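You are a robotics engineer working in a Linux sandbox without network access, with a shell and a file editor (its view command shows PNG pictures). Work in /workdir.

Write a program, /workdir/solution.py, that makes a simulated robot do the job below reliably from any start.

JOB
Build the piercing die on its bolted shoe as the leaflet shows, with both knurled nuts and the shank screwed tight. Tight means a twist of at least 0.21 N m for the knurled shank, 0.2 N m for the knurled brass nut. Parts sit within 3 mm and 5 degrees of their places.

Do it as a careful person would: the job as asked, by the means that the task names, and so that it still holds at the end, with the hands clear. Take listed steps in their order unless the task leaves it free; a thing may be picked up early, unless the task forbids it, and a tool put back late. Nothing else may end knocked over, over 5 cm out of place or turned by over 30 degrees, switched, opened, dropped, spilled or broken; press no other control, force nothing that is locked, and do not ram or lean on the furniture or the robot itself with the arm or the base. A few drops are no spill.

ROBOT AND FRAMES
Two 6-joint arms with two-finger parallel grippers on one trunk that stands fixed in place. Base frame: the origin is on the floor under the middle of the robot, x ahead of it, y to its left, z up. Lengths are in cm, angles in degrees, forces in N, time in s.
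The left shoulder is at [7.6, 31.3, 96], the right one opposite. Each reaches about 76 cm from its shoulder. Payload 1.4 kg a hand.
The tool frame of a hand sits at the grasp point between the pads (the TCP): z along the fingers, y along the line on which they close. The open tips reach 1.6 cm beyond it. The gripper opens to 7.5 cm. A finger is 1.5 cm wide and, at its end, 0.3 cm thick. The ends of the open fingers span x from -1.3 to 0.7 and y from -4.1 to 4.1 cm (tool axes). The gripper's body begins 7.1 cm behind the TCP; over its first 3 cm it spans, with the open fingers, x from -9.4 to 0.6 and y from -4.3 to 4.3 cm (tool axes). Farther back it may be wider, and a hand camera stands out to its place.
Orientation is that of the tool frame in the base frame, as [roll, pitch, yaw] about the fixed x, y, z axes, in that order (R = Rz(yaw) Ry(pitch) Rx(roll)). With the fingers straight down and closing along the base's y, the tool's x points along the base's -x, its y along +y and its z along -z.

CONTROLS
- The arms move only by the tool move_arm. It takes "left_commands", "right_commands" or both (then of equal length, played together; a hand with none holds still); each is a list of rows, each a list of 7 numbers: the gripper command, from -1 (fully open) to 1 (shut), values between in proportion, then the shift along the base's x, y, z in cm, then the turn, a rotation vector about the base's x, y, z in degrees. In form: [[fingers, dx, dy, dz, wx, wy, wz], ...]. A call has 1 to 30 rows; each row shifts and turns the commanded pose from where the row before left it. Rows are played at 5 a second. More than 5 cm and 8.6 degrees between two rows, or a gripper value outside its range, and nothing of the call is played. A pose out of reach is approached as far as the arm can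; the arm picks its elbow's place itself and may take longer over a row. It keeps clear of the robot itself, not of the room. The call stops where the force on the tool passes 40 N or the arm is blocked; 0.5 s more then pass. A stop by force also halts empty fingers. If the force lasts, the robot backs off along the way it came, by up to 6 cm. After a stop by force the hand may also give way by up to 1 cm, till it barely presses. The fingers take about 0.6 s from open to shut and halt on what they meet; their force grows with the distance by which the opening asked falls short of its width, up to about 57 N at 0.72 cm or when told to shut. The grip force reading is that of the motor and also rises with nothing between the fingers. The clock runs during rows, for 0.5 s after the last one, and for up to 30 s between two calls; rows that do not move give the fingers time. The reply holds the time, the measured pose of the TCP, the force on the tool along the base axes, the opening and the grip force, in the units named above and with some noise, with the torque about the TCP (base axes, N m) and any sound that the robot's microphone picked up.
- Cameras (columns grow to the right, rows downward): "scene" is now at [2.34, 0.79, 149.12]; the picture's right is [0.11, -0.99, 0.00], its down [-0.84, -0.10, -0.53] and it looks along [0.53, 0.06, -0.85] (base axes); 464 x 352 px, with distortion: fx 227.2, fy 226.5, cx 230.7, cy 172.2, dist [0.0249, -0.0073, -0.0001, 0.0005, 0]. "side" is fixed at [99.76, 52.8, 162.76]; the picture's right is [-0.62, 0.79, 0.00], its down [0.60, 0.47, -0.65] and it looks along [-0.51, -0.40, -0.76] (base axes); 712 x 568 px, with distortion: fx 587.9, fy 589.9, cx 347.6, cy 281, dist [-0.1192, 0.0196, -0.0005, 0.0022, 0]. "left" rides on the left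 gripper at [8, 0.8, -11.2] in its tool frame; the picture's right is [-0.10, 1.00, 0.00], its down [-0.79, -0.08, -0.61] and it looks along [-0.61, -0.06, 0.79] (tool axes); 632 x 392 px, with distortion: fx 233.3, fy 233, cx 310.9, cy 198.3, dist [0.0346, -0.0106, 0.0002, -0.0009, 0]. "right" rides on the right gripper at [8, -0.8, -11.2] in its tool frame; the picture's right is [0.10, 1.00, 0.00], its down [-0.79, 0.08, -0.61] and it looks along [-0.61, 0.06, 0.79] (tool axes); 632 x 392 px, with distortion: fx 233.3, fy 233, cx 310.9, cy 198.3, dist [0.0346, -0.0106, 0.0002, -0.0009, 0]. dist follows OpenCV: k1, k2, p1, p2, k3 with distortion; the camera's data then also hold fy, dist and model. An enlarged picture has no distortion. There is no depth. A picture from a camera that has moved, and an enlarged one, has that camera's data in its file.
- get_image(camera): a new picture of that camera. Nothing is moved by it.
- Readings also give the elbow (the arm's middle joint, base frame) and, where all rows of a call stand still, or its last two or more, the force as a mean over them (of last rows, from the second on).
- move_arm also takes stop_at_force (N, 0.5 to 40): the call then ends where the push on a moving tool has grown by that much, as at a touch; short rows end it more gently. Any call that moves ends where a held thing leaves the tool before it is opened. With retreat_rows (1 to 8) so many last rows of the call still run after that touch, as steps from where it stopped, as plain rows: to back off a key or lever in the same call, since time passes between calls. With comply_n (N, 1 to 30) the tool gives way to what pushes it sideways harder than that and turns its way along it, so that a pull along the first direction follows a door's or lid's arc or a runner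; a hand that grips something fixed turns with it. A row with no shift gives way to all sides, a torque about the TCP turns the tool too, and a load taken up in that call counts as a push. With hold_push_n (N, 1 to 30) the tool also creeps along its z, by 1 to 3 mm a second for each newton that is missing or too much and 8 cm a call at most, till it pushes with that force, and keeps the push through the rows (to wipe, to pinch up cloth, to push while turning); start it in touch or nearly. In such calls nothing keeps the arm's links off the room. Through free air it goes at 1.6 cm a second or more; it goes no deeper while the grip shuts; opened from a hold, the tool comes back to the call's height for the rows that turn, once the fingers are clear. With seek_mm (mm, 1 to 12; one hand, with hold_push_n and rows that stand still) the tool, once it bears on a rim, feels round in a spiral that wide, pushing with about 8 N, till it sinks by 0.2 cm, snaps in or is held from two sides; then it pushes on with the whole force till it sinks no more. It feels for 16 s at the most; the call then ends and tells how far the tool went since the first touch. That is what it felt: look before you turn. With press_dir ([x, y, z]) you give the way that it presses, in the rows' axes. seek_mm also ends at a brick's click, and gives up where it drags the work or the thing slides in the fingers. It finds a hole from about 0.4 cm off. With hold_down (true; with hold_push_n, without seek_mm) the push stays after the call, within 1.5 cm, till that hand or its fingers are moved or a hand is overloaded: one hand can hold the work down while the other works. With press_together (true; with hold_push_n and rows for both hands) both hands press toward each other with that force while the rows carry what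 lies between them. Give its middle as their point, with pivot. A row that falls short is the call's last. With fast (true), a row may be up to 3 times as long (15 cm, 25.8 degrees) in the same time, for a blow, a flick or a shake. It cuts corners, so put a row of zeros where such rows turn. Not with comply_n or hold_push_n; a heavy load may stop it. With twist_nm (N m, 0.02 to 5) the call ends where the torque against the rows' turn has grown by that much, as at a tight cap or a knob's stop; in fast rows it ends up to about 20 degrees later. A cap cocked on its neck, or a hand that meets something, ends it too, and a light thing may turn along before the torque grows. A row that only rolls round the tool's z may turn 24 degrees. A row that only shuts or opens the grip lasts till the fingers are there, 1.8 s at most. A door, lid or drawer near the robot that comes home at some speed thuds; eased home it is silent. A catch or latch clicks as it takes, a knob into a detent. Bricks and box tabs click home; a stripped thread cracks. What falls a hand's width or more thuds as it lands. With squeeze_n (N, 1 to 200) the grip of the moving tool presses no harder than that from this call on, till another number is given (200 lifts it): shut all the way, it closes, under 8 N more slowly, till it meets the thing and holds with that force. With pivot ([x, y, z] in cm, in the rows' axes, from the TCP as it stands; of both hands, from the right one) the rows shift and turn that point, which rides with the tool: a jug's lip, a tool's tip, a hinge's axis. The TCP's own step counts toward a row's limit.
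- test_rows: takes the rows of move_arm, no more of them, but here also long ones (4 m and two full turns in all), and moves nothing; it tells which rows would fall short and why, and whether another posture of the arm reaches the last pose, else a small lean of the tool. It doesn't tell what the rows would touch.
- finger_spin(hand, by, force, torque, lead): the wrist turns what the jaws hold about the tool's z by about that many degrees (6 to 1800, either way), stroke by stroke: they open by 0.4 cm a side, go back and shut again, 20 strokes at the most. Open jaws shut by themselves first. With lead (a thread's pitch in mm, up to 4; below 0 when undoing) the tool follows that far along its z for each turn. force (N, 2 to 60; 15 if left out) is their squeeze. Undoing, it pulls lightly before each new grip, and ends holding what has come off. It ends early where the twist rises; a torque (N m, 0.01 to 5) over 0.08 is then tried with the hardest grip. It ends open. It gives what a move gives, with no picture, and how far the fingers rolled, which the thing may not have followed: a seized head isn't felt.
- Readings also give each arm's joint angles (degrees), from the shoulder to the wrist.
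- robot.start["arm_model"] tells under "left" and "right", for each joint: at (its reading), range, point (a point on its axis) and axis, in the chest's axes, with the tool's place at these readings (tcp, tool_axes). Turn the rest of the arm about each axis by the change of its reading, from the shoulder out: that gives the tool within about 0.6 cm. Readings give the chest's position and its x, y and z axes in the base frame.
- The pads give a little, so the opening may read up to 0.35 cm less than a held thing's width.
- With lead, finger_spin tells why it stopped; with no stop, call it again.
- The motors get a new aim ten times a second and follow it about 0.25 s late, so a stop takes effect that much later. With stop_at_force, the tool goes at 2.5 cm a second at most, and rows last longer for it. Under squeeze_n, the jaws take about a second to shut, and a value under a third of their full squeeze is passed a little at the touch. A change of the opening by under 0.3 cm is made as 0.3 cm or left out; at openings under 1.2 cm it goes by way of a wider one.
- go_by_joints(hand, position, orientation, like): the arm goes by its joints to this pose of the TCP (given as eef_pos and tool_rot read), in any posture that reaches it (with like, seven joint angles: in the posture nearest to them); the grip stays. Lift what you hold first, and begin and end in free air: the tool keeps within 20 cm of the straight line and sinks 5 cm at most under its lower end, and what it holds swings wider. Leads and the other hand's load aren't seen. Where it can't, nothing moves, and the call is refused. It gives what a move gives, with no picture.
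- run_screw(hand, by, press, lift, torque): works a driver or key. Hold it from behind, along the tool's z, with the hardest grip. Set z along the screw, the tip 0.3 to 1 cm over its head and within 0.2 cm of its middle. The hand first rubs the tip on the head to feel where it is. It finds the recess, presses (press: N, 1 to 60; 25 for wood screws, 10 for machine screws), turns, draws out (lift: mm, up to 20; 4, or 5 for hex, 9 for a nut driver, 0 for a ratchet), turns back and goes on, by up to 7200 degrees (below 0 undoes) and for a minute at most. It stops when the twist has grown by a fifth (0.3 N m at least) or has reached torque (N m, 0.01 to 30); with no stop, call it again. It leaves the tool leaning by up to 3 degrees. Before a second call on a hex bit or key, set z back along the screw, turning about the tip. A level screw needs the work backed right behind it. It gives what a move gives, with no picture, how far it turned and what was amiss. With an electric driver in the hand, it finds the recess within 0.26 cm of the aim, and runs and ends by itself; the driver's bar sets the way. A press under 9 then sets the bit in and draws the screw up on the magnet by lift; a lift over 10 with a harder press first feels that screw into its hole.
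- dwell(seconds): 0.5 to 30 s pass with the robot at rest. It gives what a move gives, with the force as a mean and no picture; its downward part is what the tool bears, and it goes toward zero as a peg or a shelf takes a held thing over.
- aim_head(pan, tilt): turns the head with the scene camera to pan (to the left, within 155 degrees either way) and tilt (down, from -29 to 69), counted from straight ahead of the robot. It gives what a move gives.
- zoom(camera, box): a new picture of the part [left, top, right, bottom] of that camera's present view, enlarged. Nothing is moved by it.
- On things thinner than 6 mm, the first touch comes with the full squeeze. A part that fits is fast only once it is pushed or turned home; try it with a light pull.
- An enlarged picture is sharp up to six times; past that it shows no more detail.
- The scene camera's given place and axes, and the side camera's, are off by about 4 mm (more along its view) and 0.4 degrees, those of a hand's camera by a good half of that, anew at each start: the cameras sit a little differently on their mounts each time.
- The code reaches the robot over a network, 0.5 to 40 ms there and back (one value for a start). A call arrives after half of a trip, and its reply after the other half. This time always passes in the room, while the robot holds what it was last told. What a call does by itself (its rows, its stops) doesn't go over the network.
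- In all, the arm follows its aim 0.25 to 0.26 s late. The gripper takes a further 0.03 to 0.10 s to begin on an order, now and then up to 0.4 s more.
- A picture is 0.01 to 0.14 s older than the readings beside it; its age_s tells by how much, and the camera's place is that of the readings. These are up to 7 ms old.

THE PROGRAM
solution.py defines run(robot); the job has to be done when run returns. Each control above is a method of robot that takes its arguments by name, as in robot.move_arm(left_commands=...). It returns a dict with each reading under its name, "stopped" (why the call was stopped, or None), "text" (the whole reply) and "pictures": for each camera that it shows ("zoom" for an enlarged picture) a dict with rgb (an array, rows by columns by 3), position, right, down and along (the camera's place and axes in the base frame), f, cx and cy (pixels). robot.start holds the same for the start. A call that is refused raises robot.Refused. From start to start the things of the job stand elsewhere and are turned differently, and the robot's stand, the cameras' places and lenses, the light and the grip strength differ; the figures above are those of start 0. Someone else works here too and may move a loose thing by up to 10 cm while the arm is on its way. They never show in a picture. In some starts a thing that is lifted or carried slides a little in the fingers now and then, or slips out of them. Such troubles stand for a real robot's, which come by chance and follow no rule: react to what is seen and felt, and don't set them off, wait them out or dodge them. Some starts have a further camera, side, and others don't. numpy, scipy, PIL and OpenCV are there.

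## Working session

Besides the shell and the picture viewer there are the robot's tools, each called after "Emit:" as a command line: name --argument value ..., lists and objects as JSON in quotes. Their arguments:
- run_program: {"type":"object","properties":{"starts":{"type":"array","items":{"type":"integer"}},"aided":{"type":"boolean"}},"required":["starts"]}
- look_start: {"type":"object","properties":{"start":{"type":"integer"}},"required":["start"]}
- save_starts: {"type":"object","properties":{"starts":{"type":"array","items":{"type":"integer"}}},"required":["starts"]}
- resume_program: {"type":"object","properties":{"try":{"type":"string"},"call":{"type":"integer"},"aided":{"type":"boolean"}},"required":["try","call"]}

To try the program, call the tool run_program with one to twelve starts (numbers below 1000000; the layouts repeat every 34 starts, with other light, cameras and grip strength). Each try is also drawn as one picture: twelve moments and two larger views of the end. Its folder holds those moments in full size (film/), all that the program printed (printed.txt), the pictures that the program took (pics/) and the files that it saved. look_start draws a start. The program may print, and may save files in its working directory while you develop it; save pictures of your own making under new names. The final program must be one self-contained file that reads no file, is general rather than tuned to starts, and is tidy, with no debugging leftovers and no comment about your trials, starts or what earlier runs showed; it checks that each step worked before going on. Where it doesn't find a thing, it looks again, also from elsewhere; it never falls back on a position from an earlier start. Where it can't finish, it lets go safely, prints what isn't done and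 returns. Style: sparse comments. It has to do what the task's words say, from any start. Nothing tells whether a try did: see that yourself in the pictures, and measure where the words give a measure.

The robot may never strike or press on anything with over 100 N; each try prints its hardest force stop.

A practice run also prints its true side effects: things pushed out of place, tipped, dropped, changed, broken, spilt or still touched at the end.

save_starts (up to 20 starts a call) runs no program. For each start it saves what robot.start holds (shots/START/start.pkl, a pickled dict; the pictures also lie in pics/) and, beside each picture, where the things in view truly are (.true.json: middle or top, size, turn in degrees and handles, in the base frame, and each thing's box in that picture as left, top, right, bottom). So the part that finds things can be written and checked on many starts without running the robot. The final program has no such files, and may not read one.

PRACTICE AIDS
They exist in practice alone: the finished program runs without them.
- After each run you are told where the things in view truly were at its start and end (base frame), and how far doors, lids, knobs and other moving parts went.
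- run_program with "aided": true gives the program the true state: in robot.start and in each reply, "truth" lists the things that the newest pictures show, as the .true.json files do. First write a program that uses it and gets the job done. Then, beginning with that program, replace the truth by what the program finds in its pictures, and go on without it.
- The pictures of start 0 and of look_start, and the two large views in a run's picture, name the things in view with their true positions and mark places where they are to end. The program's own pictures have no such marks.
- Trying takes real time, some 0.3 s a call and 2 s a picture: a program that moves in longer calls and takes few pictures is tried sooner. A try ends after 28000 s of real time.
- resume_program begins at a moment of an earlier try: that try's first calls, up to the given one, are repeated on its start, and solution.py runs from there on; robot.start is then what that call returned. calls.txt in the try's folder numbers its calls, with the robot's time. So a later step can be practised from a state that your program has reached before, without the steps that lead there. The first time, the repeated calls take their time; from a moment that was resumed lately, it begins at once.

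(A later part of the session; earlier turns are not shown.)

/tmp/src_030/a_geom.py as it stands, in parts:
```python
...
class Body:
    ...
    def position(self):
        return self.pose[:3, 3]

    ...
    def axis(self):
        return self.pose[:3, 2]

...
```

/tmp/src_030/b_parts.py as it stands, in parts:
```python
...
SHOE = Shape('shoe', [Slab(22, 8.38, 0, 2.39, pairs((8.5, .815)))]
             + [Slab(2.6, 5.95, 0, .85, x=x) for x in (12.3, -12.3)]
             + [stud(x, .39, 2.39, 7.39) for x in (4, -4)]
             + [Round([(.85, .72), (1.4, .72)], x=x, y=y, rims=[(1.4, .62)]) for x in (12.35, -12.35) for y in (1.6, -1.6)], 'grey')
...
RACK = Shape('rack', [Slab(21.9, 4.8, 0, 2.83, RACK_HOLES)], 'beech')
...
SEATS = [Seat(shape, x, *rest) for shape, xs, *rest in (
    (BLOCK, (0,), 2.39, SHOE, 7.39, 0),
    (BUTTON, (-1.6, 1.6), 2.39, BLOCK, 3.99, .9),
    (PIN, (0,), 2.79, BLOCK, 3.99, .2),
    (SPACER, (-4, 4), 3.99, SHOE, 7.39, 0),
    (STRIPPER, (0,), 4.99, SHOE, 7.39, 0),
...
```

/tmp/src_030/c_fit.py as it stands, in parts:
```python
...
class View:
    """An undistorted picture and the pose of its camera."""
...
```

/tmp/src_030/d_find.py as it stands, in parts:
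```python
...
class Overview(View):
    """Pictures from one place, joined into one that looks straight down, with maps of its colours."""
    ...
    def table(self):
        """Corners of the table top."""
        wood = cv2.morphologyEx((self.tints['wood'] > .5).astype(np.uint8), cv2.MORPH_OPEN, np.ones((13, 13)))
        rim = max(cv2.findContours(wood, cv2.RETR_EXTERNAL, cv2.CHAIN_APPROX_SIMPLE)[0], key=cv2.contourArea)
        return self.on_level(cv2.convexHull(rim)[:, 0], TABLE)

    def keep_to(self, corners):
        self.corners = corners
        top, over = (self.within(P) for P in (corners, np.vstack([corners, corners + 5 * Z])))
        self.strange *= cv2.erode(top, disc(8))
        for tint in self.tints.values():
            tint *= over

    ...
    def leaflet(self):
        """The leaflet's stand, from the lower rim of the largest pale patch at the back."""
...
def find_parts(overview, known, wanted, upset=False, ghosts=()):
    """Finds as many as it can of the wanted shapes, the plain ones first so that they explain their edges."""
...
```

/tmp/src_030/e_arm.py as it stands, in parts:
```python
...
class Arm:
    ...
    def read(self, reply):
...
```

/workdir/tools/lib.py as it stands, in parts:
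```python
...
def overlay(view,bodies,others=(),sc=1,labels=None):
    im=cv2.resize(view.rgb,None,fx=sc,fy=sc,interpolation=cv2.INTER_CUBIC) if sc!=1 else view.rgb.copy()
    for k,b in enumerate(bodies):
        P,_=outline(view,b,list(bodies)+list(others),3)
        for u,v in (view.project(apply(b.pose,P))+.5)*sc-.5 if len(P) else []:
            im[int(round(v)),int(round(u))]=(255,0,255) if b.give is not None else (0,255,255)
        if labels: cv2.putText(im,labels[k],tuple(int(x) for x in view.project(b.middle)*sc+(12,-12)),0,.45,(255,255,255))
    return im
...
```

```bash
cd /workdir; cat src/g_job.py
```

```text
# ---------------------------------------------------------------- the job

def strictness(along, about, R=np.eye(3)):
    """Weights for a miss of pose, from what may be left along (cm) and about (degrees) the axes R."""
    return np.kron(np.eye(2), R.T) / np.r_[along, about][:, None]


def level_axes(pose):
    """Level axes whose y is the line on which the fingers close."""
    return turn(Z * (heading(pose[:3, 1]) - 90))


class Bench:
    """What is known to be on the table, and the ways of finding out."""

    def __init__(self, robot):
        self.robot = robot
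        self.arms = [Arm(robot, 'left'), Arm(robot, 'right')]
        self.shoe = self.corners = None
        # A pending part is on its seat, but not yet known to be home. Ghosts are finds that a closer look refuted.
        self.fixtures, self.loose, self.built, self.pending, self.ghosts = [], [], {}, None, []
        self.favour, self.mishap, self.cleared, self.finished = np.zeros(3), None, [], False

    @property
    def assembly(self):
        return [self.shoe, *self.built.values()]

    def things(self, without=None):
        return [b for b in [*self.assembly, self.pending, *self.fixtures, *self.loose] if b and b is not without]

    def room(self, without=None):
        return Room(self.things(without), self.favour)

    def near(self, body, distance=14):
        return [b for b in self.things(body) if norm(b.middle - body.middle) < b.shape.radius + distance]

    def screened(self, pose, body):
        P, eye = body.points(100), apply(pose, EYE)
        return np.any([other.hides(P, eye, 0) for other in self.near(body)] + [np.zeros(len(P))], 0).mean() > .75

    def missing(self):
        wanted = [seat.shape for seat in SEATS if seat not in self.built]
        for body in filter(None, [*self.loose, self.pending]):
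            wanted.remove(body.shape)
        return wanted

    def seat_pose(self, seat, like=None):
        pose = self.shoe.pose @ frame((seat.x, 0, seat.z))
        return pose if like is None else min(equivalents(seat.shape, pose), key=lambda T: abs(T - like).sum())

    def guided(self, seat, z, like):
        """The pose of a part that its guide holds at a level over the shoe's foot, turned like the given pose."""
        afloat = seat.shape in AFLOAT and HOLDER_SEAT in self.built
        guides = [b for b in self.assembly if b.shape is (HOLDER if afloat else seat.guide)]
        if not seat.shape.round and len(guides) == 2:
            a, b = (apply(g.pose, (0, 0, z + TABLE - g.position[2])) for g in guides)
            place, yaw = (a + b) / 2, heading(a - b)
        else:
            place = apply(self.shoe.pose, (seat.x, 0, z))
            guide = min(guides, key=lambda g: norm(g.position - place))
            if guide is not self.shoe:
                own = next(s for s, body in self.built.items() if body is guide)
                place = apply(guide.pose @ inv(self.seat_pose(own, guide.pose)), place)
            yaw = heading(guide.pose[:3, 0])
        turned = heading(like[:3, 0])
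        return flat(*place[:2], TABLE + z, turned if seat.shape.round else turned + wrap(yaw - turned, 180))

    # ------------------------------------------------------------ getting about

    def travel(self, arm, goal, opening=None):
        for other in self.arms:
            if other is not arm and not self.park(other):
                raise Trouble('the other arm is in the way')
        room, widest = self.room(), max(arm.opening, opening or 0)
        for _ in range(2):
            corners = route(room, arm, goal, widest)
            if opening is not None:
                if room.clearance(arm.pose[None], widest)[0] < 5:
                    arm.follow(arm.sweep(corners[:2]))
                    corners = [arm.q, *corners[2:]]
                arm.set_opening(opening)
            if arm.follow(arm.sweep(corners)) or abs(arm.q - goal).max() < 3:
                return
            if arm.reply['stopped']:
                break
        raise Trouble('the arm was stopped on its way')

    def hover(self, arm, pose, height, opening=None):
        self.travel(arm, lifted(arm, arm.joints_for(pose), pose[2, 3] + height), opening)

    def park(self, arm):
        for _ in range(3):
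            if not arm.parked:
                arm.follow(arm.sweep(route(self.room(), arm, arm.home, arm.opening)))
        return arm.parked

    # ------------------------------------------------------------ looking over the table

    def prepare(self):
        for arm in self.arms:
            self.park(arm)
            arm.find_fingers()
            note('mount', arm.mount[:3, 3])  # dev
        for pan, tilt in ((0, 57), (10, 52), (-10, 61)):
            overview = take_overview(self.robot, pan, tilt)
            self.corners, leaflet = overview.corners, overview.leaflet()
            known = [leaflet] if leaflet else []
            known += find_parts(overview, known, [SHOE, RACK] + [seat.shape for seat in SEATS])
            trace('survey', overview, known)  # dev
            self.fixtures = [b for b in known if b.shape in (LEAFLET, RACK)]
            self.loose = [b for b in known if b.shape.grip]
            self.shoe = next((Body(SHOE, b.pose) for b in known if b.shape is SHOE), None)
            if self.shoe and not self.missing():
                break
        if not self.shoe:
            raise Trouble('the shoe was not found')
        self.loose += find_parts(overview, self.things(), self.missing(), True)
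        # Views of the shoe tell how each arm's readings err.
        for arm in self.arms:
            for joints in viewpoints(self.room(), arm, self.shoe.middle, (24, 28, 32)):
                with suppress(Trouble):
                    self.travel(arm, joints, WIDEST)
                    self.look_at_assembly(arm, 4)

    def survey(self):
        """Looks over the table again, for what has moved or fallen."""
        for arm in self.arms:
            self.park(arm)
        overview = take_overview(self.robot)
        self.loose = [body for body in self.loose if overview.confirms(body, self.near(body))]
        note('survey for', [s.name for s in self.missing()])  # dev
        self.loose += find_parts(overview, self.things(), self.missing(), True, self.ghosts)
        trace('survey', overview, self.things())  # dev

    def stands(self, point, distances, slant):
        """The nearer arm with each of the joints from which it may look at a point, the clearest view first."""
        arm, room = min(self.arms, key=lambda arm: norm(point - base_of(arm.side))), self.room()
        found = viewpoints(room, arm, point, distances, slant)
        return [(arm, joints) for joints in sorted(found, key=lambda q: room.hidden(arm.pose_at(q), point) + abs(q[5]) / 999)]

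    def look_around(self, shape, first):
        """Seeks a part with the hands' cameras, outward from a place."""
        grid = [np.array([x, y, TABLE]) for x in (32, 47, 62) for y in self.shoe.position[1] + np.arange(-48, 49, 24)]
        for place in [first * (1, 1, 0) + TABLE * Z] + sorted(grid, key=lambda p: norm(p - first)):
            for arm, joints in self.stands(place, (34, 40), 14)[:1]:
                self.travel(arm, joints, WIDEST)
                view = arm.picture(place + np.outer([0, shape.high[2]], Z), 10)
                hand = arm.hand(view)
                if lock_on(view, [Body(b.shape, b.pose) for b in self.things() if b.shape is not LEAFLET], [hand], hand) < .4:
                    hand.move_to(arm.pose)
                overview = Overview([view])
                overview.keep_to(self.corners)
                self.loose += find_parts(overview, self.things(), [s for s in self.missing() if s is shape], True, self.ghosts)
                trace('around', view, self.things())  # dev
            if shape not in self.missing():
                return

    def distrust(self, body, gone):
        """Notes that a part was sought in vain. If it is plainly gone, or after a second time, it has to be found anew."""
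        self.ghosts.append(Body(body.shape, body.pose))
        if gone or haunting(self.ghosts, body) > 1:
            self.loose.remove(body)

    # ------------------------------------------------------------ looking closely

    def fit_loose(self, arm, view, body, pose, stray, sway=0.0, lean=None):
        """Fits a loose part from a pose, and the hand with it. Returns how well, the part's pose and the hand."""
        trial, lying = Body(body.shape, pose), is_lying(pose)
        perched, racked = trial.points(300)[:, 2].min() > TABLE + .25, body.shape in (PILLAR, PUNCH) and not lying
        lean = lean or (3 if perched and lying or is_askew(trial) else 1.5 if racked else .7 if perched else .2)
        spin = 0 if body.shape.round and not lying else 1 + 10 * stray
        trial.loosen(leeway((stray, stray, .04 + .12 * stray * lean * (lean > 2)), (lean, lean, spin)))
        view.pose = arm.pose @ arm.mount
        hand = arm.hand(view)
        hand.give = hand.give + leeway(sway, sway)
        others = [hand, *self.near(body)]
        score = lock_on(view, [trial], others, hand)
        refine([view], [trial], others, (2, 1.5), hand)
        note('  look %s %.2f' % (body.name, score), 'body', offset(trial), 'hand', offset(hand))  # dev
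        trace('look', view, [trial], *others)  # dev
        return score, trial.pose, hand

    def look_at(self, arm, body, stray):
        """Finds a loose part in a new picture. Returns how it has to be moved, or None if it lies otherwise than was planned."""
        start = body.pose
        for sway in (0, 1):
            view = arm.picture(body.points(200), .8 + 3 * max(stray, sway))
            fits = [self.fit_loose(arm, view, body, start, stray, sway)]
            if fits[0][0] > .6:
                break
        else:
            view.pose = arm.pose @ arm.mount
            levels = {TABLE, round(body.points(300)[:, 2].min(), 1)}
            rests = [shifted(rest, (*(body.middle - apply(rest, body.shape.middle))[:2], z))
                     for rests in rests_of(body.shape, True) for rest in rests for z in levels]
            others = [self.fit_loose(arm, view, body, pose, .2) for pose in likeliest(view, body.shape, rests, 6)]
            others.append(self.fit_loose(arm, view, body, start, 1, lean=6))
            fits += [fit for fit in others if has_room(Body(body.shape, fit[1]), self.near(body), self.corners)]
        score, pose, hand = max(fits, key=lambda fit: fit[0] + .08 * (fit is fits[0]))
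        if score < .45:
            self.distrust(body, True)
            raise Trouble(f'the {body.name} is not where it was')
        arm.learn(hand)
        body.pose = pose
        change = difference(start, pose, body.shape.middle)
        return pose @ inv(start) if norm(change[:3]) < 1.5 and norm(change[3:]) < 15 else None

    def look_from_afar(self, body):
        for arm, joints in self.stands(body.middle, (22, 28, 34), 20):
            if not self.screened(arm.pose_at(joints), body):
                self.travel(arm, joints, WIDEST)
                return self.look_at(arm, body, .6)
        return np.eye(4)

    def look_in_hand(self, arm, view, others):
        held = arm.held
        pivot, R = apply(inv(held.pose), arm.pose[:3, 3] + arm.pose[:3, 2]), level_axes(arm.pose)
        fits, start = [], held.pose
        for slip in (1, 3, 7):
            held.pose = start
            spin = 0 if held.shape.round and not is_lying(start) else slip * (1.5 if held.shape is HOLDER else .7)
            held.loosen(leeway((.12 * slip, .06, .12 * slip), (.7, 1.2 * slip, spin), R), pivot)
            fits.append((lock_on(view, [held], others) - .01 * slip, held.pose))
            if fits[-1][0] > .7:
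                break
        score, held.pose = max(fits, key=lambda fit: fit[0])
        held.expected = held.expected if len(fits) == 1 else held.pose
        if score < .42:
            trace('lost', view, [held], *others)  # dev
            held.pose = start
            raise Trouble(f'the {held.name} was not seen in the hand')

    def loosen_assembly(self, poses):
        for body, pose in zip(self.assembly, poses):
            body.pose = pose
        for seat, body in self.built.items():
            shape, afloat = body.shape, body.shape in AFLOAT and HOLDER_SEAT in self.built
            stray, lean, spin = {PILLAR: (.05, .2 if afloat else 1.2, 0), SPRING: (.1, 1.2, 0), HOLDER: (.18, .2, 1.5)}.get(
                shape, (.05, .2, 0 if shape.round else .4))
            body.loosen(leeway((stray, stray, .02), (lean, lean, spin)), 1.2 * Z)
            body.expected = self.guided(seat, seat.z, body.pose) if shape.round and shape is not SPRING else self.seat_pose(seat, body.pose)
            body.pose = body.expected if afloat else body.pose
            body.riders = [b for b in self.assembly if shape is HOLDER and b.shape in AFLOAT]

    def locate_hand(self, arm, views, others):
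        """Fits the hand against the assembly; if need be with more leeway, and from scattered starts."""
        hand, before, tried = arm.hand(*views), [body.pose for body in self.assembly], []
        narrow, scatter = hand.give, np.random.default_rng(0).normal(size=(14, 6)) * np.repeat([1, 2], 3)
        for widening, start in [(0, np.zeros(6)), (1, np.zeros(6)), *((9, start) for start in scatter)]:
            self.loosen_assembly(before)
            hand.give = narrow + widening * leeway(.4, .8)
            hand.move_to(nudged(arm.pose, start, arm.pose[:3, 3]))
            score = lock_on(views[-1], self.assembly, [hand, *others], hand) - .008 * widening
            if score > .6:
                return hand
            note('  poor lock %.2f' % score, offset(hand))  # dev
            if not widening: trace('poor', views[-1], self.assembly, hand, *others)  # dev
            tried.append((score, hand.give, hand.pose, [body.pose for body in self.assembly]))
        score, hand.give, pose, poses = max(tried, key=lambda fit: fit[0])
        self.loosen_assembly(poses if score > .42 else before)
        hand.move_to(pose if score > .42 else arm.pose)
        if score <= .42:
            raise Trouble('the assembly was not recognised')
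        return hand

    def look_at_seat(self, arm, seat):
        """Fits the held part and the hand against the assembly."""
        held = arm.held
        P = held.points(300)
        mouth = apply(self.shoe.pose, (seat.x, 0, seat.entry))
        views = [arm.picture(np.vstack([P, mouth]), .6)] if held.shape.round else []
        around = self.shoe.points(400)
        views.append(arm.picture(np.vstack([P, around[norm((around - mouth)[:, :2]) < (7 if held.shape.round else 12)]]), .8))
        self.look_in_hand(arm, views[0], [arm.hand(), *self.assembly])
        hand = self.locate_hand(arm, views, [held])
        refine(views, [held, *self.assembly], [hand], (4, 3, 2, 1.5), hand)
        note('  seat look %.2f %.2f' % (agreement(views[0], [held], [hand, *self.assembly]), agreement(views[-1], self.assembly, [hand, held])), 'held', offset(held), 'hand', offset(hand))  # dev
        for view in views: trace('seat', view, [held, *self.assembly], hand)  # dev
        arm.in_hand = inv(hand.pose) @ held.pose
        arm.learn(hand)

    def look_at_assembly(self, arm, margin=.8):
        view = arm.picture(np.vstack([body.points(200) for body in self.assembly if body.shape in (SHOE, HOLDER)]), margin)
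        others = [self.pending] if self.pending else []
        hand = self.locate_hand(arm, [view], others)
        refine([view], self.assembly, [hand, *others], (3, 2, 1.5), hand)
        trace('assembly', view, self.assembly, hand, *others)  # dev
        note('  assembly look', arm.name, '%.2f' % agreement(view, self.assembly, [hand, *others]), 'hand', offset(hand))  # dev
        arm.learn(hand)

    def inspect(self):
        """Looks at the whole assembly, from the robot's side and as steeply as an arm can."""
        middle, room = self.shoe.middle + 5 * Z, self.room()

        def drawback(stand):
            arm, pose = stand[0], stand[0].pose_at(stand[1])
            return angle(middle - apply(pose, EYE), -Z) + 30 * abs(pose[:3, 0] @ self.shoe.pose[:3, 0]) + 12 * arm.parked

        stands = [(arm, joints) for arm in self.arms for far in (23, 26, 29) for joints in viewpoints(room, arm, middle, [far])]
        if not stands:
            raise Trouble('the assembly cannot be looked at')
        arm, joints = min(stands, key=drawback)
        self.travel(arm, joints, 0)
        self.look_at_assembly(arm)

    def measure(self, arm, seat, heights, enough):
        """How far above its seat the pending part is, sought about some heights; None if it is not seen there."""
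        body, start, fits = self.pending, self.pending.pose, []
        home, around = self.guided(seat, seat.z, start), self.shoe.points(400)
        P = apply(home, body.shape.skin[:200])
        view = arm.picture(np.vstack([P, P + max(heights) * Z, around[norm((around - body.position)[:, :2]) < 5]]), .8)
        body.pose = shifted(home, heights[0] * Z)
        hand = self.locate_hand(arm, [view], [body])
        home = self.guided(seat, seat.z, start)
        for height in heights:
            body.pose = shifted(home, height * Z)
            body.loosen(leeway((.06, .06, .4), (1, 1, 0 if body.shape.round else .5)))
            score = lock_on(view, [body], [hand, *self.assembly])
            miss = difference(home, body.pose, body.shape.middle)
            fits.append((score * (miss[2] > -.3 and norm(miss[:2]) < .3), body.pose, body.expected))
            if fits[-1][0] > .8:
                break
        score, body.pose, body.expected = max(fits, key=lambda fit: fit[0])
        refine([view], [body, *self.assembly], [hand], (3, 2, 1.5), hand)
        note('  check %s %.2f' % (body.name, score), difference(home, body.pose), 'hand', offset(hand))  # dev
        trace('check', view, [body, *self.assembly], hand)  # dev
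        arm.learn(hand)
        if score < enough:
            body.pose = start
            return None
        rim = P if not body.shape.round else apply(home, np.zeros((1, 3)))
        return (apply(body.pose @ inv(home), rim) - rim)[:, 2].max()

    def check(self, seat):
        """How far above its seat the pending part is. Looks from other sides if need be."""
        place = self.seat_pose(seat)[:3, 3]
        heights = [0, *np.arange(min(self.pending.position[2] - place[2], seat.entry - seat.z), .3, -1.5), seat.entry - seat.z - .3]
        here = [(arm, None) for arm in self.arms if norm(arm.pose[:2, 3] - place[:2]) < 8]
        for arm, joints in here + self.stands(self.pending.middle, (20, 24, 28), 30):
            if joints is not None:
                self.travel(arm, joints, WIDEST)
            with suppress(Trouble):
                height = self.measure(arm, seat, heights, .55)
                if height is not None:
                    return height
        self.pending = None
        raise Trouble(f'the {seat.shape.name} is not at its seat')
```

```bash
cd /workdir; cat src/d_find.py; cat /tmp/ov27.py; cat /tmp/lst.py; cat /tmp/mont.py
```

```text
# ---------------------------------------------------------------- finding things

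CELL, CORNER, CELLS = .2, np.array([-10., -100.]), (550, 1000)
BENCH = np.array([[16, -95.], [86, 95.]])
TIPPINGS = np.array([turn((a, b, 0)) for a in range(-12, 13, 2) for b in range(-12, 13, 2)])


def cells(P):
    at = ((P[..., :2] - CORNER) / CELL).astype(int)
    return np.clip(at[..., 0], 0, CELLS[0] - 1), np.clip(at[..., 1], 0, CELLS[1] - 1)


def relief(bodies):
    """The height of the table and all that is on it, cell by cell."""
    heights = np.full(CELLS, TABLE, np.float32)
    for body in bodies:
        P = body.points()
        np.maximum.at(heights, cells(P), P[:, 2].astype(np.float32))
    return heights


def settled(view, body, heights):
    """The pose in which a body rests on the things under it, and still shows in the same place of a view."""
    uv, pose = view.project(body.points(50)), body.pose
    for _ in range(5):
        centre = apply(pose, body.shape.centre)
        P = centre + (apply(pose, body.shape.skin[:500]) - centre) @ TIPPINGS.swapaxes(1, 2)
        lifts = (heights[cells(P)] - P[..., 2]).max(1)
        k = (lifts - 2 * TIPPINGS[:, 2, 2]).argmin()
        pose, P = nudged(pose, np.r_[0, 0, lifts[k], turn_of(TIPPINGS[k])], centre), P[k, :50] + lifts[k] * Z
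        seen = view.on_level(uv, P[:, 2:])
        yaw = np.angle(np.vdot(*((Q - Q.mean(0)) @ (1, 1j, 0) for Q in (P, seen))), True)
        pose = nudged(pose, np.r_[.7 * (seen - P).mean(0), 0, 0, yaw], P.mean(0))
    return pose


def disc(radius):
    return cv2.getStructuringElement(cv2.MORPH_ELLIPSE, (2 * round(radius) + 1,) * 2)


class Overview(View):
    """Pictures from one place, joined into one that looks straight down, with maps of its colours."""

    SCALE = 12.0

    def __init__(self, views):
        eye, (low, high) = views[0].eye, BENCH
        f, (cy, cx) = self.SCALE * (eye[2] - TABLE), (high - eye[:2]) * self.SCALE
        size = tuple(int(s) for s in (high - low)[::-1] * self.SCALE)
        total = np.zeros(size[::-1] + (4,), np.float32)
        for view in views:
            free = np.pad(np.ones(view.size[::-1] - 2, np.uint8), 1)
            weight = np.minimum(cv2.distanceTransform(free, cv2.DIST_L2, 3), 10)[..., None]
            lens = np.array([[view.f, 0, view.centre[0]], [0, view.f, view.centre[1]], [0, 0, 1]])
            H = np.array([[f, 0, cx], [0, f, cy], [0, 0, 1]]) @ np.array([-Y, -X, -Z]) @ view.pose[:3, :3] @ np.linalg.inv(lens)
            total += cv2.warpPerspective(np.dstack([view.rgb * weight, weight]), H, size, flags=cv2.INTER_CUBIC)
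        rgb = np.clip(total[..., :3] / np.maximum(total[..., 3:], .1), 0, 255).astype(np.uint8)
        super().__init__(dict(rgb=rgb, f=f, cx=cx, cy=cy, position=eye, right=-Y, down=-X, along=-Z))
        self.seen = total[..., 3] > 1
        self.hues = -np.diff(np.log(cv2.GaussianBlur(rgb, (0, 0), 1) + np.float32(4)), axis=2)
        hues = self.hues[::3, ::3][self.seen[::3, ::3]]
        woody = hues[(hues[:, 1] > .1) & (hues[:, 1] < .6)]
        self.hues -= np.median(woody if len(woody) else hues, 0)
        self.tints = {name: np.clip(2.5 - 2 * np.hypot(self.hues[..., 0] - a, self.hues[..., 1] - b) / stray, 0, 1) * self.seen
                      for name, (a, b, stray) in TINTS.items()}
        self.strange = np.max([self.tints[name] for name in TINTS if name not in ('wood', 'beech')], 0)

    def table(self):
        """Corners of the table top."""
        wood = cv2.morphologyEx((self.tints['wood'] > .5).astype(np.uint8), cv2.MORPH_OPEN, np.ones((13, 13)))
        rim = max(cv2.findContours(wood, cv2.RETR_EXTERNAL, cv2.CHAIN_APPROX_SIMPLE)[0], key=cv2.contourArea)
        return self.on_level(cv2.convexHull(rim)[:, 0], TABLE)

    def keep_to(self, corners):
        self.corners = corners
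        top, over = (self.within(P) for P in (corners, np.vstack([corners, corners + 5 * Z])))
        self.strange *= cv2.erode(top, disc(8))
        for tint in self.tints.values():
            tint *= over

    def within(self, P):
        return cv2.fillConvexPoly(np.zeros(self.seen.shape, np.uint8), cv2.convexHull(self.project(P).astype(np.int32)), 1)

    def leaflet(self):
        """The leaflet's stand, from the lower rim of the largest pale patch at the back."""
        pale = (self.tints['grey'] > .5) & (self.tones[..., 0] > .8 * np.median(self.tones[..., 0][self.tints['wood'] > .5]))
        pale = cv2.morphologyEx(pale.astype(np.uint8), cv2.MORPH_OPEN, np.ones((3, 3)))
        _, labels, stats, _ = cv2.connectedComponentsWithStats(pale)
        back = [k for k in range(1, len(stats)) if stats[k, 2] > 25 * self.SCALE and stats[k, 1] < 5 * self.SCALE]
        if not back:
            return None
        patch = labels == max(back, key=lambda k: stats[k, 4])
        columns = np.flatnonzero(patch.any(0))
        rim = self.on_level(np.c_[columns, len(patch) - 1 - patch[::-1, columns].argmax(0)], TABLE)
        lines = [(a, unit(b - a)) for a, b in zip(rim[::5], rim[len(rim) // 3::5])]
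        on_line = max((rim[norm(np.cross(rim - a, d)) < .25] for a, d in lines), key=len)
        return Body(LEAFLET, flat(*(on_line[0] + on_line[-1]) / 2, heading(on_line[0] - on_line[-1])) @ frame(R=turn(X * 22)))

    def explain(self, body, others=()):
        """Takes a found body's edges and colour out of the search for further things."""
        mask = np.zeros(self.seen.shape, np.uint8)
        uv = np.rint(self.project(apply(body.pose, outline(self, body, others, 1)[0]))).astype(int)
        mask[uv[:, 1], uv[:, 0]] = 1
        self.edges[cv2.dilate(mask, disc(2)) > 0] = 0
        uv = self.project(body.points())
        uv = np.rint(uv[self.inside(uv)]).astype(int)
        mask[uv[:, 1], uv[:, 0]] = 1
        self.strange[cv2.dilate(mask, disc(7)) > 0] = 0
        if body.shape not in (SHOE, BLOCK):
            self.tints[body.shape.tint][cv2.dilate(mask, disc(2)) > 0] = 0

    def patches(self, tint=None, least=.25):
        """Middles and areas of the patches that no found body explains, largest first."""
        mask = (self.strange * (self.tints[tint] if tint else 1) > .5).astype(np.uint8)
        mask = cv2.morphologyEx(cv2.morphologyEx(mask, cv2.MORPH_OPEN, disc(1)), cv2.MORPH_CLOSE, disc(4))
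        _, _, stats, middles = cv2.connectedComponentsWithStats(mask)
        found = zip(middles[1:], stats[1:, 4] / self.SCALE ** 2)
        return sorted((p for p in found if p[1] > least), key=lambda p: -p[1])

    def hints(self, shape, rests, count):
        """Likely places and rests of a shape, by the rims and colour of its top alone, and the middle of each rest's top."""
        coarse = not shape.round
        step = 5 if coarse else 2 if len(rests) > 1 else 1
        field = cv2.GaussianBlur(self.edges, (0, 0), .6 * step + .3).reshape(-1, 2)
        tint = self.tints[shape.tint]
        near = cv2.blur(tint, (int(self.SCALE * (4 if coarse else 1.5)),) * 2)
        spots = np.argwhere(near[::step, ::step] > (.4 if coarse else .2))[:, ::-1] * step
        best, which, tops = np.zeros(len(spots)), np.zeros(len(spots), int), []
        for k, rest in enumerate(rests):
            body = Body(shape, rest)
            P, D = body.edges(body.middle + 50 * Z, max(.15, shape.radius / 15))
            P, D = apply(rest, P), D @ rest[:3, :3].T
            tops.append(np.array([*body.middle[:2], np.median(P[:, 2])]))
            level = abs(P[:, 2] - tops[k][2]) < .4
            face = body.points(600)
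            face = face[face[:, 2] > tops[k][2] - .2][:30]
            scale = -self.f / (self.eye[2] - TABLE - tops[k][2])

            def places(points, spots):
                uv = np.rint((points - tops[k])[:, 1::-1] * scale).astype(int)
                return (spots @ (1, self.size[0]))[:, None] + uv @ (1, self.size[0])

            cover = tint.ravel().take(places(face, spots), mode='clip').mean(1)
            good = np.flatnonzero(cover > (.55 if coarse else .25))
            a, b = D[level, 0], -D[level, 1]
            rims = field.take(places(P[level], spots[good]), 0, mode='clip').reshape(len(good), 2 * len(a))
            score = rims @ np.c_[a * a - b * b, 2 * a * b].ravel().astype(np.float32) / len(a) * np.minimum(cover[good], .8)
            better = score > best[good]
            best[good[better]], which[good[better]] = score[better], k
        found = []
        while len(found) < count and len(best) and best.max() > .04:
            i = best.argmax()
            found.append((spots[i], which[i]))
            best[norm(spots - spots[i]) < self.SCALE * min(shape.radius * .6, 1.5)] = 0
        return found, tops

    def rate(self, body, others):
        P, D = outline(self, body, others, 2)
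        share = len(P) / max(len(outline(self, body, (), 2)[0]), 1)
        uv, n = drawn(self, body, P, D)
        seen = sample(self.seen.astype(np.uint8), uv) > 0
        face = body.points(150)
        face = face[~np.any([o.hides(face, self.eye, 0) for o in others] + [np.zeros(len(face))], 0)]
        if seen.sum() < 12 or len(face) < 10:
            return 0.0
        rims = np.max([support(self.edges, uv + k * n, n) for k in (-.7, 0, .7)], 0)[seen].mean()
        cover = sample(self.tints[body.shape.tint], self.project(face)).mean()
        return rims * min(1, .4 + cover * (3 if body.shape is PILLAR and not is_lying(body.pose) else 1.2)) * min(1, .5 + share * seen.mean())

    def aimed(self, body):
        """Shifts a body by up to 1.5 cm to where its whole outline fits best, and tells how well."""
        P, D = outline(self, body, (), 3)
        if len(P) < 8:
            return 0.0
        uv, n = drawn(self, body, P, D)
        score, at = peak(slide(self.edges, uv, n, 18, 1.2))
        body.pose = shifted(body.pose, self.on_level(self.project(body.middle) + at - 18, body.middle[2]) - body.middle)
        return score

    def confirms(self, body, others):
        """Whether a body is still in its place, or hidden there."""
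        twin = Body(body.shape, body.pose)
        if len(outline(self, twin, others)[0]) < .4 * len(outline(self, twin)[0]):
            return True
        self.aimed(twin)
        refine([self], [twin.loosen(leeway((.3, .3, 0), (0, 0, 3)))], others, (3, 2, 1.5))
        if self.rate(twin, others) < .25:
            return False
        body.pose = twin.pose
        return True

    def search(self, shape, rests, known, count, upset):
        """Fitted and rated bodies of a shape, on the table or on known things, or after a fall also leaning on them."""
        heights, found = relief(known), []
        hints, tops = self.hints(shape, rests, count)
        if shape.round:
            hints += [(uv, 0) for uv, _ in self.patches(shape.tint)[:count] if all(norm(uv - h[0]) > 5 for h in hints)]
        for uv, k in hints:
            levels = np.arange(TABLE + 14, TABLE + .5, -.05)
            below = heights[cells(self.on_level(uv, levels[:, None] + tops[k][2]))]
            perches = [*below[abs(below - levels) < .04][:1]] if shape.round else []
            for z in [TABLE] + perches:
                tries = range(len(rests)) if shape.round else {k, (k + len(rests) // 2) % len(rests)} if shape is RACK else [k]
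                bodies = [Body(shape, shifted(rests[i], self.on_level(uv, z + tops[i][2]) - tops[i])) for i in tries]
                for body in sorted(bodies, key=self.aimed)[-2:] if shape.round or shape is RACK else bodies:
                    near = [o for o in known if norm((o.middle - body.middle)[:2]) < o.shape.radius + shape.radius + 12]
                    refine([self], [body.loosen(leeway((.5, .5, 0), (0, 0, 8)))], near, (4, 3, 2, 1.5) if len(rests) > 1 else (2, 1.5))
                    fits = [(0, body)]
                    if upset and z == TABLE and heights[cells(body.points(200))].max() > TABLE + .3:
                        askew = Body(shape, settled(self, body, heights))
                        self.aimed(askew)
                        refine([self], [askew.loosen(leeway((.4, .4, .05), (2, 2, 5)))], near, (4, 3, 2, 1.5))
                        fits.append((.06, askew))
                    found += [(self.rate(fit, near) - doubt, fit) for doubt, fit in fits if has_room(fit, near, self.corners)]
        return found


def inland(corners, p):
    return cv2.pointPolygonTest(corners[:, :2].astype(np.float32), (float(p[0]), float(p[1])), True)


def clash(a, b):
    if norm(a.middle - b.middle) > a.shape.radius + b.shape.radius:
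        return False
    small, large = sorted((a, b), key=lambda body: body.shape.radius)
    P = small.points(300)
    return np.mean(large.distance(P) < -.15) > .04 or (large.shape.round and np.mean(
        norm(np.cross(P - large.position, large.axis)) < large.shape.grip.width / 2) > .5 and abs(a.middle - b.middle)[2] < 1.5)


def has_room(body, others, corners):
    above = body.points(300)[:, 2].min() > TABLE - .5
    return above and inland(corners, body.middle) > 2.5 and not any(clash(body, other) for other in others)


def haunting(ghosts, body):
    """How often a part of this kind has been sought in vain at this place."""
    return sum(ghost.shape is body.shape and norm(ghost.middle - body.middle) < 2 for ghost in ghosts)


def is_lying(pose):
    return abs(pose[2, 2]) < .6


def is_askew(body):
    plain = [0, 180] + ([angle(body.shape.lying[:3, 2], Z)] if body.shape.round else [])
    return abs(angle(body.axis, Z) - np.array(plain)).min() > 4


def rests_of(shape, upset=False):
    """The kinds of pose in which a shape may rest on a level top at the origin: as it is laid out, or also after a fall."""
    if not shape.round:
        return [[flat(0, 0, 0, yaw) for yaw in np.arange(0, 360 if shape is RACK else 180, 40 / shape.radius)]]
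    kinds = [[np.eye(4)]]
    if upset and shape not in REVERSIBLE:
        kinds.append([frame(shape.high[2] * Z) @ hinge(1, 180)])
    if shape in (SHANK, PIN) or upset and shape is not DISC:
        yaws = np.arange(0, 180 if shape in REVERSIBLE else 360, min(20, 25 / shape.radius))
        kinds.append([flat(0, 0, 0, yaw) @ shape.lying for yaw in yaws])
    return kinds


def take_overview(robot, pan=0, tilt=57):
    robot.aim_head(pan=pan, tilt=tilt)
    whole = View(robot.get_image(camera='scene')['pictures']['scene'])
    uv = whole.project(np.stack(np.meshgrid(np.arange(19, 85, 2.), np.arange(-82, 83, 2.), TABLE + 1), -1).reshape(-1, 3))
    uv = uv[whole.inside(uv, -4)]
    (w, h), tiles = whole.size * whole.f / 1100, []
    for top in np.arange(max(uv[:, 1].min() - 6, 0), uv[:, 1].max(), h - 4):
        band = np.clip(uv[abs(uv[:, 1] - top - h / 2) < h / 2 + 6, 0], 0, whole.size[0])
        for left in np.linspace(band.min(), band.max() - w, max(int((np.ptp(band) - 4) / (w - 4)), 0) + 1):
            corner = np.clip((left, top), 0, whole.size - (w, h))
            box = np.r_[corner, corner + (w, h)].round(1).tolist()
            tiles.append(View(robot.zoom(camera='scene', box=box)['pictures']['zoom']))
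    overview = Overview(tiles)
    overview.keep_to(overview.table())
    return overview


def find_parts(overview, known, wanted, upset=False, ghosts=()):
    """Finds as many as it can of the wanted shapes, the plain ones first so that they explain their edges."""
    known, wanted, found = list(known), list(wanted), []

    def offer(score, body):
        if score > .3 and body.shape in wanted and not any(clash(body, other) for other in known):
            note('  found %s %.2f' % (body.name, score), body.position, body.axis)  # dev
            wanted.remove(body.shape)
            found.append(body)
            known.append(body)
            overview.explain(body, known)

    def racked(shape):
        for rack in [body for body in known if body.shape is RACK]:
            for x, bore in RACK_HOLES:
                if shape in wanted and 0 < bore - shape.solids[0].outside[1, 1] < .2:
                    body = Body(shape, rack.pose @ frame((x, 0, .6))).loosen(leeway((.1, .1, 0), (2, 2, 0)), Z)
                    refine([overview], [body], known, (4, 3, 2, 1.5))
                    yield overview.rate(body, known) + .05, body

    for body in known:
        overview.explain(body, known)
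    for group in ([SHOE], [RACK], [PILLAR, PUNCH], [HOLDER], [STRIPPER], [BLOCK], [DISC, SPRING, SPACER, BUSH, NUT, SHANK], [BUTTON], [PIN]):
        rated = [hit for shape in group if shape in (PILLAR, PUNCH) for hit in racked(shape)]
        rated += [hit for shape in group if shape in wanted and (upset or shape not in (PILLAR, PUNCH)) for rests in rests_of(shape, upset)
                  for hit in overview.search(shape, rests, known, wanted.count(shape) + 4, upset)]
        for hit in sorted([(score - .12 * haunting(ghosts, body), body) for score, body in rated], key=lambda hit: -hit[0]):
            offer(*hit)
    return found
exec(open('/workdir/tools/lib.py').read())
import json
from PIL import Image
def pic(d,n):
    f=glob.glob(f'{d}/pics/{n:03d}_*.png')[0]; j=json.load(open(f[:-4]+'.json')); j['rgb']=np.array(Image.open(f).convert('RGB')); return j
d='/workdir/runs/028_start27'
ov=Overview([View(pic(d,n)) for n in range(8,25)]); ov.keep_to(ov.table())
leaf=ov.leaflet(); known=[leaf]; known+=find_parts(ov,known,[SHOE,RACK]+[s.shape for s in SEATS])
pickle.dump(([(b.name,b.pose) for b in known],ov.corners),open('/tmp/known27.pkl','wb'))
print(leaf.position, leaf.axis)
im=overlay(ov,known); Image.fromarray(im[:, 300:1950]).save('/workdir/pics/m.png')
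import json,glob,sys,os
import numpy as np
from PIL import Image
d=sys.argv[1]
for f in sorted(glob.glob(d+'/pics/*.json'), key=lambda f:int(os.path.basename(f).split('_')[0])):
    j=json.load(open(f))
    n=int(os.path.basename(f).split('_')[0])
    p=np.array(j['position']);a=np.array(j['along'])
    if p[2]<135 and n>=int(sys.argv[2]):
        hit=p+a*(74.6-p[2])/a[2]
        print(n, np.round(p,1), 'hit',np.round(hit[:2],1), 'f',round(j['f']), Image.open(f[:-5]+'.png').size)
import sys,glob
from PIL import Image, ImageDraw
d=sys.argv[1]; ns=sys.argv[2:]
W,H=520,320; C=3
im=Image.new('RGB',(W*C,H*((len(ns)+C-1)//C)))
for i,n in enumerate(ns):
    f=glob.glob(f'{d}/pics/{int(n):03d}_*.png')[0]
    p=Image.open(f).convert('RGB'); p.thumbnail((W,H)); ImageDraw.Draw(p).text((4,4),n,fill=(255,255,0))
    im.paste(p,((i%C)*W,(i//C)*H))
im.save('/workdir/pics/m.png')
```

```bash
cd /workdir; ls runs/030_start29; ls runs/030_start29/pics | grep -v json | wc -l; ls runs/030_start29/pics | grep -v json | head -60 | tr '\n' ' '
```

```text
calls.txt
film
film.png
pics
printed.txt
solution.py
377
000_left.png 000_right.png 000_scene.png 000_side.png 002_zoom.png 005_zoom.png 007_scene.png 008_zoom.png 009_zoom.png 010_zoom.png 011_zoom.png 012_zoom.png 013_zoom.png 014_zoom.png 015_zoom.png 016_zoom.png 017_zoom.png 018_zoom.png 019_zoom.png 020_zoom.png 021_zoom.png 022_zoom.png 023_zoom.png 024_zoom.png 027_zoom.png 029_zoom.png 032_zoom.png 037_zoom.png 039_zoom.png 042_zoom.png 046_zoom.png 049_zoom.png 056_zoom.png 059_zoom.png 069_zoom.png 073_zoom.png 074_zoom.png 078_scene.png 079_zoom.png 080_zoom.png 081_zoom.png 082_zoom.png 083_zoom.png 084_zoom.png 085_zoom.png 086_zoom.png 087_zoom.png 088_zoom.png 089_zoom.png 090_zoom.png 091_zoom.png 092_zoom.png 093_zoom.png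 094_zoom.png 095_zoom.png 098_zoom.png 100_zoom.png 110_zoom.png 111_zoom.png 113_zoom.png 
```

```bash
cd /workdir; cat > /tmp/ov.py <<'EOF'
exec(open('/workdir/tools/lib.py').read())
import json, sys
from PIL import Image
def pic(d,n):
    f=glob.glob(f'{d}/pics/{n:03d}_*.png')[0]; j=json.load(open(f[:-4]+'.json')); j['rgb']=np.array(Image.open(f).convert('RGB')); return j
def overview_of(d,a,b):
    ov=Overview([View(pic(d,n)) for n in range(a,b+1)]); ov.keep_to(ov.table()); return ov
if __name__=='__main__':
    d=sys.argv[1]; a,b=int(sys.argv[2]),int(sys.argv[3])
    ov=overview_of(d,a,b)
    leaf=ov.leaflet(); known=[leaf]; known+=find_parts(ov,known,[SHOE,RACK]+[s.shape for s in SEATS])
    for b in known: print(b.name, b.position.round(1), b.axis.round(2))
    pickle.dump(([(b.name,b.pose) for b in known],ov.corners),open('/tmp/known.pkl','wb'))
    im=overlay(ov,known); Image.fromarray(im[:, 300:1950]).save('/workdir/pics/m.png')
    Image.fromarray(ov.rgb[:, 300:1950]).save('/workdir/pics/m2.png')
EOF
python3 /tmp/ov.py runs/030_start29 8 24; cat tools/lib.py
```

```text
  found shoe 0.86 [44.5   9.54 74.  ] [ 0. -0.  1.]
  found rack 0.78 [47.61 39.25 74.  ] [0. 0. 1.]
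  found pillar 0.70 [52.07 46.6  74.6 ] [-0. -0.  1.]
  found punch 0.64 [45.07 35.08 74.6 ] [ 0.01 -0.    1.  ]
  found punch 0.60 [47.15 38.48 74.6 ] [ 0.01 -0.    1.  ]
  found pillar 0.56 [49.48 42.32 74.6 ] [0. 0. 1.]
  found holder 1.04 [ 32.31 -21.66  74.  ] [0. 0. 1.]
  found stripper 0.95 [28.45 39.52 74.  ] [0. 0. 1.]
  found block 1.05 [30.92  3.65 74.  ] [-0.  0.  1.]
  found spring 1.05 [ 41.41 -26.85  74.  ] [0. 0. 1.]
  found spring 0.99 [58.22  3.24 74.  ] [0. 0. 1.]
  found disc 0.96 [44.56 -9.29 74.  ] [ 0. -0.  1.]
  found spacer 0.94 [29.27 17.11 74.  ] [ 0. -0.  1.]
  found nut 0.94 [29.78 -4.4  74.  ] [-0. -0.  1.]
  found nut 0.93 [24.26 11.84 74.  ] [-0. -0.  1.]
  found spacer 0.93 [56.91 14.22 74.  ] [0. 0. 1.]
  found bush 0.75 [ 53.52 -31.11  74.  ] [ 0. -0.  1.]
  found bush 0.73 [ 63.93 -13.29  74.  ] [ 0. -0.  1.]
  found shank 0.67 [ 42.5  -40.22  75.69] [-0.84 -0.53 -0.1 ]
  found button 0.58 [53.88 57.17 74.  ] [0. 0. 1.]
  found button 0.52 [55.51 22.22 74.  ] [ 0. -0.  1.]
  found pin 0.37 [77.   -1.69 74.6 ] [-0.14 -0.99 -0.  ]
leaflet [66.8 19.2 74. ] [ 0.37 -0.06  0.93]
shoe [44.5  9.5 74. ] [ 0. -0.  1.]
rack [47.6 39.3 74. ] [0. 0. 1.]
pillar [52.1 46.6 74.6] [-0. -0.  1.]
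punch [45.1 35.1 74.6] [ 0.01 -0.    1.  ]
punch [47.1 38.5 74.6] [ 0.01 -0.    1.  ]
pillar [49.5 42.3 74.6] [0. 0. 1.]
holder [ 32.3 -21.7  74. ] [0. 0. 1.]
stripper [28.4 39.5 74. ] [0. 0. 1.]
block [30.9  3.7 74. ] [-0.  0.  1.]
spring [ 41.4 -26.8  74. ] [0. 0. 1.]
spring [58.2  3.2 74. ] [0. 0. 1.]
disc [44.6 -9.3 74. ] [ 0. -0.  1.]
spacer [29.3 17.1 74. ] [ 0. -0.  1.]
nut [29.8 -4.4 74. ] [-0. -0.  1.]
nut [24.3 11.8 74. ] [-0. -0.  1.]
spacer [56.9 14.2 74. ] [0. 0. 1.]
bush [ 53.5 -31.1  74. ] [ 0. -0.  1.]
bush [ 63.9 -13.3  74. ] [ 0. -0.  1.]
shank [ 42.5 -40.2  75.7] [-0.84 -0.53 -0.1 ]
button [53.9 57.2 74. ] [0. 0. 1.]
button [55.5 22.2 74. ] [ 0. -0.  1.]
pin [77.  -1.7 74.6] [-0.14 -0.99 -0.  ]
import sys,time;sys.path.insert(0,'/workdir/tools')
from common import *
for _f in sorted(glob.glob('/workdir/src/[a-w]_*.py')): exec(compile(open(_f).read(),_f,'exec'))
def overlay(view,bodies,others=(),sc=1,labels=None):
    im=cv2.resize(view.rgb,None,fx=sc,fy=sc,interpolation=cv2.INTER_CUBIC) if sc!=1 else view.rgb.copy()
    for k,b in enumerate(bodies):
        P,_=outline(view,b,list(bodies)+list(others),3)
        for u,v in (view.project(apply(b.pose,P))+.5)*sc-.5 if len(P) else []:
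            im[int(round(v)),int(round(u))]=(255,0,255) if b.give is not None else (0,255,255)
        if labels: cv2.putText(im,labels[k],tuple(int(x) for x in view.project(b.middle)*sc+(12,-12)),0,.45,(255,255,255))
    return im
SH={s.name:s for s in (SHOE,RACK,LEAFLET,BLOCK,STRIPPER,HOLDER,BUTTON,PIN,SPACER,NUT,PILLAR,SPRING,BUSH,PUNCH,DISC,SHANK)}
def calib(items,make,D,names,reaches=(6,4,3,2,2,1.5,1.5),rest=None):
    """items: (view, body(loosened), others); make(D)->solids"""
    for reach in reaches:
        S=Shape('x',make(D));n=len(names);H=np.zeros((n,n));g=np.zeros(n)
        for v,b,oth in items:
            b.shape=S;refine([v],[b],oth,(reach,reach))
            step=2.5*norm(b.middle-v.eye)/v.f*1.00037
            eye=apply(inv(b.pose),v.eye)
            def pts(S): return [np.vstack(x) for x in zip(*[e for s in S for e in s.edges(eye,step)])]
            P,Dd=pts(S.solids);W=apply(b.pose,P)
            keep=~np.any([crosses(s,P,eye,-.015) for s in S.solids],0)&v.inside(v.project(W))
            for o in oth: keep&=~o.hides(W,v.eye,.1 if o.name=='hand' else -.015)
            uv,nn=drawn(v,b,P,Dd);miss,w=v.nearest_edges(uv,nn,reach);w=w*keep/(1+(miss/max(.5,reach/3))**2)/3
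            J=[]
            for k in range(6):
                d=np.zeros(6);d[k]=1e-3
                J.append(((v.project(apply(nudged(b.pose,d,apply(b.pose,b.pivot)),P))-uv)*nn).sum(1)/1e-3)
            for nm in names:
                d=dict(D);d[nm]+=1e-6;P2=pts(make(d))[0]
                J.append(((v.project(apply(b.pose,P2))-uv)*nn).sum(1)/1e-6 if P2.shape==P.shape else 0*miss)
            J=np.array(J).T;pr=np.linalg.inv(b.give);A=J.T@(J*w[:,None]);A[:6,:6]+=pr;r=J.T@(w*miss);r[:6]-=pr@offset(b)
            K=np.linalg.solve(A[:6,:6],A[:6,6:]);H+=A[6:,6:]-A[6:,:6]@K;g+=r[6:]-K.T@r[:6]
        d=np.linalg.solve(H+np.eye(n)*20,g)
        for nm,x in zip(names,d): D[nm]=float(D[nm]+x)
    sd=np.sqrt(np.diag(np.linalg.inv(H+np.eye(n))))
    print(len(items),' '.join('%s=%.3f(%.3f)'%(nm,D[nm],s) for nm,s in zip(names,sd)))
def nudge_to(v,b,others,reach,blur=1.5):
    P,Dd=outline(v,b,others,2.5)
    if len(P)<12: return 0
    uv,n=drawn(v,b,P,Dd);s,at=peak(slide(v.edges,uv,n,reach,blur))
    c=b.middle;b.pose=shifted(b.pose,v.on_level(v.project(c)+at-reach,c[2])-c);return s
def note(*a): print(*a)
def trace(*a): pass
def load_trace(path):
    d=pickle.load(open(path,'rb'));T=d['pose']
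    v=View(dict(rgb=cv2.imdecode(d['png'],1),f=d['f'],cx=d['centre'][0],cy=d['centre'][1],position=T[:3,3],right=T[:3,0],down=T[:3,1],along=T[:3,2]))
    def un(t):
        b=Body(hand_shape(t[5]) if t[0]=='hand' else SH[t[0]],t[1]);b.give,b.expected,b.pivot=t[2:5];return b
    return v,[un(t) for t in d['bodies']],[un(t) for t in d['others']]
```

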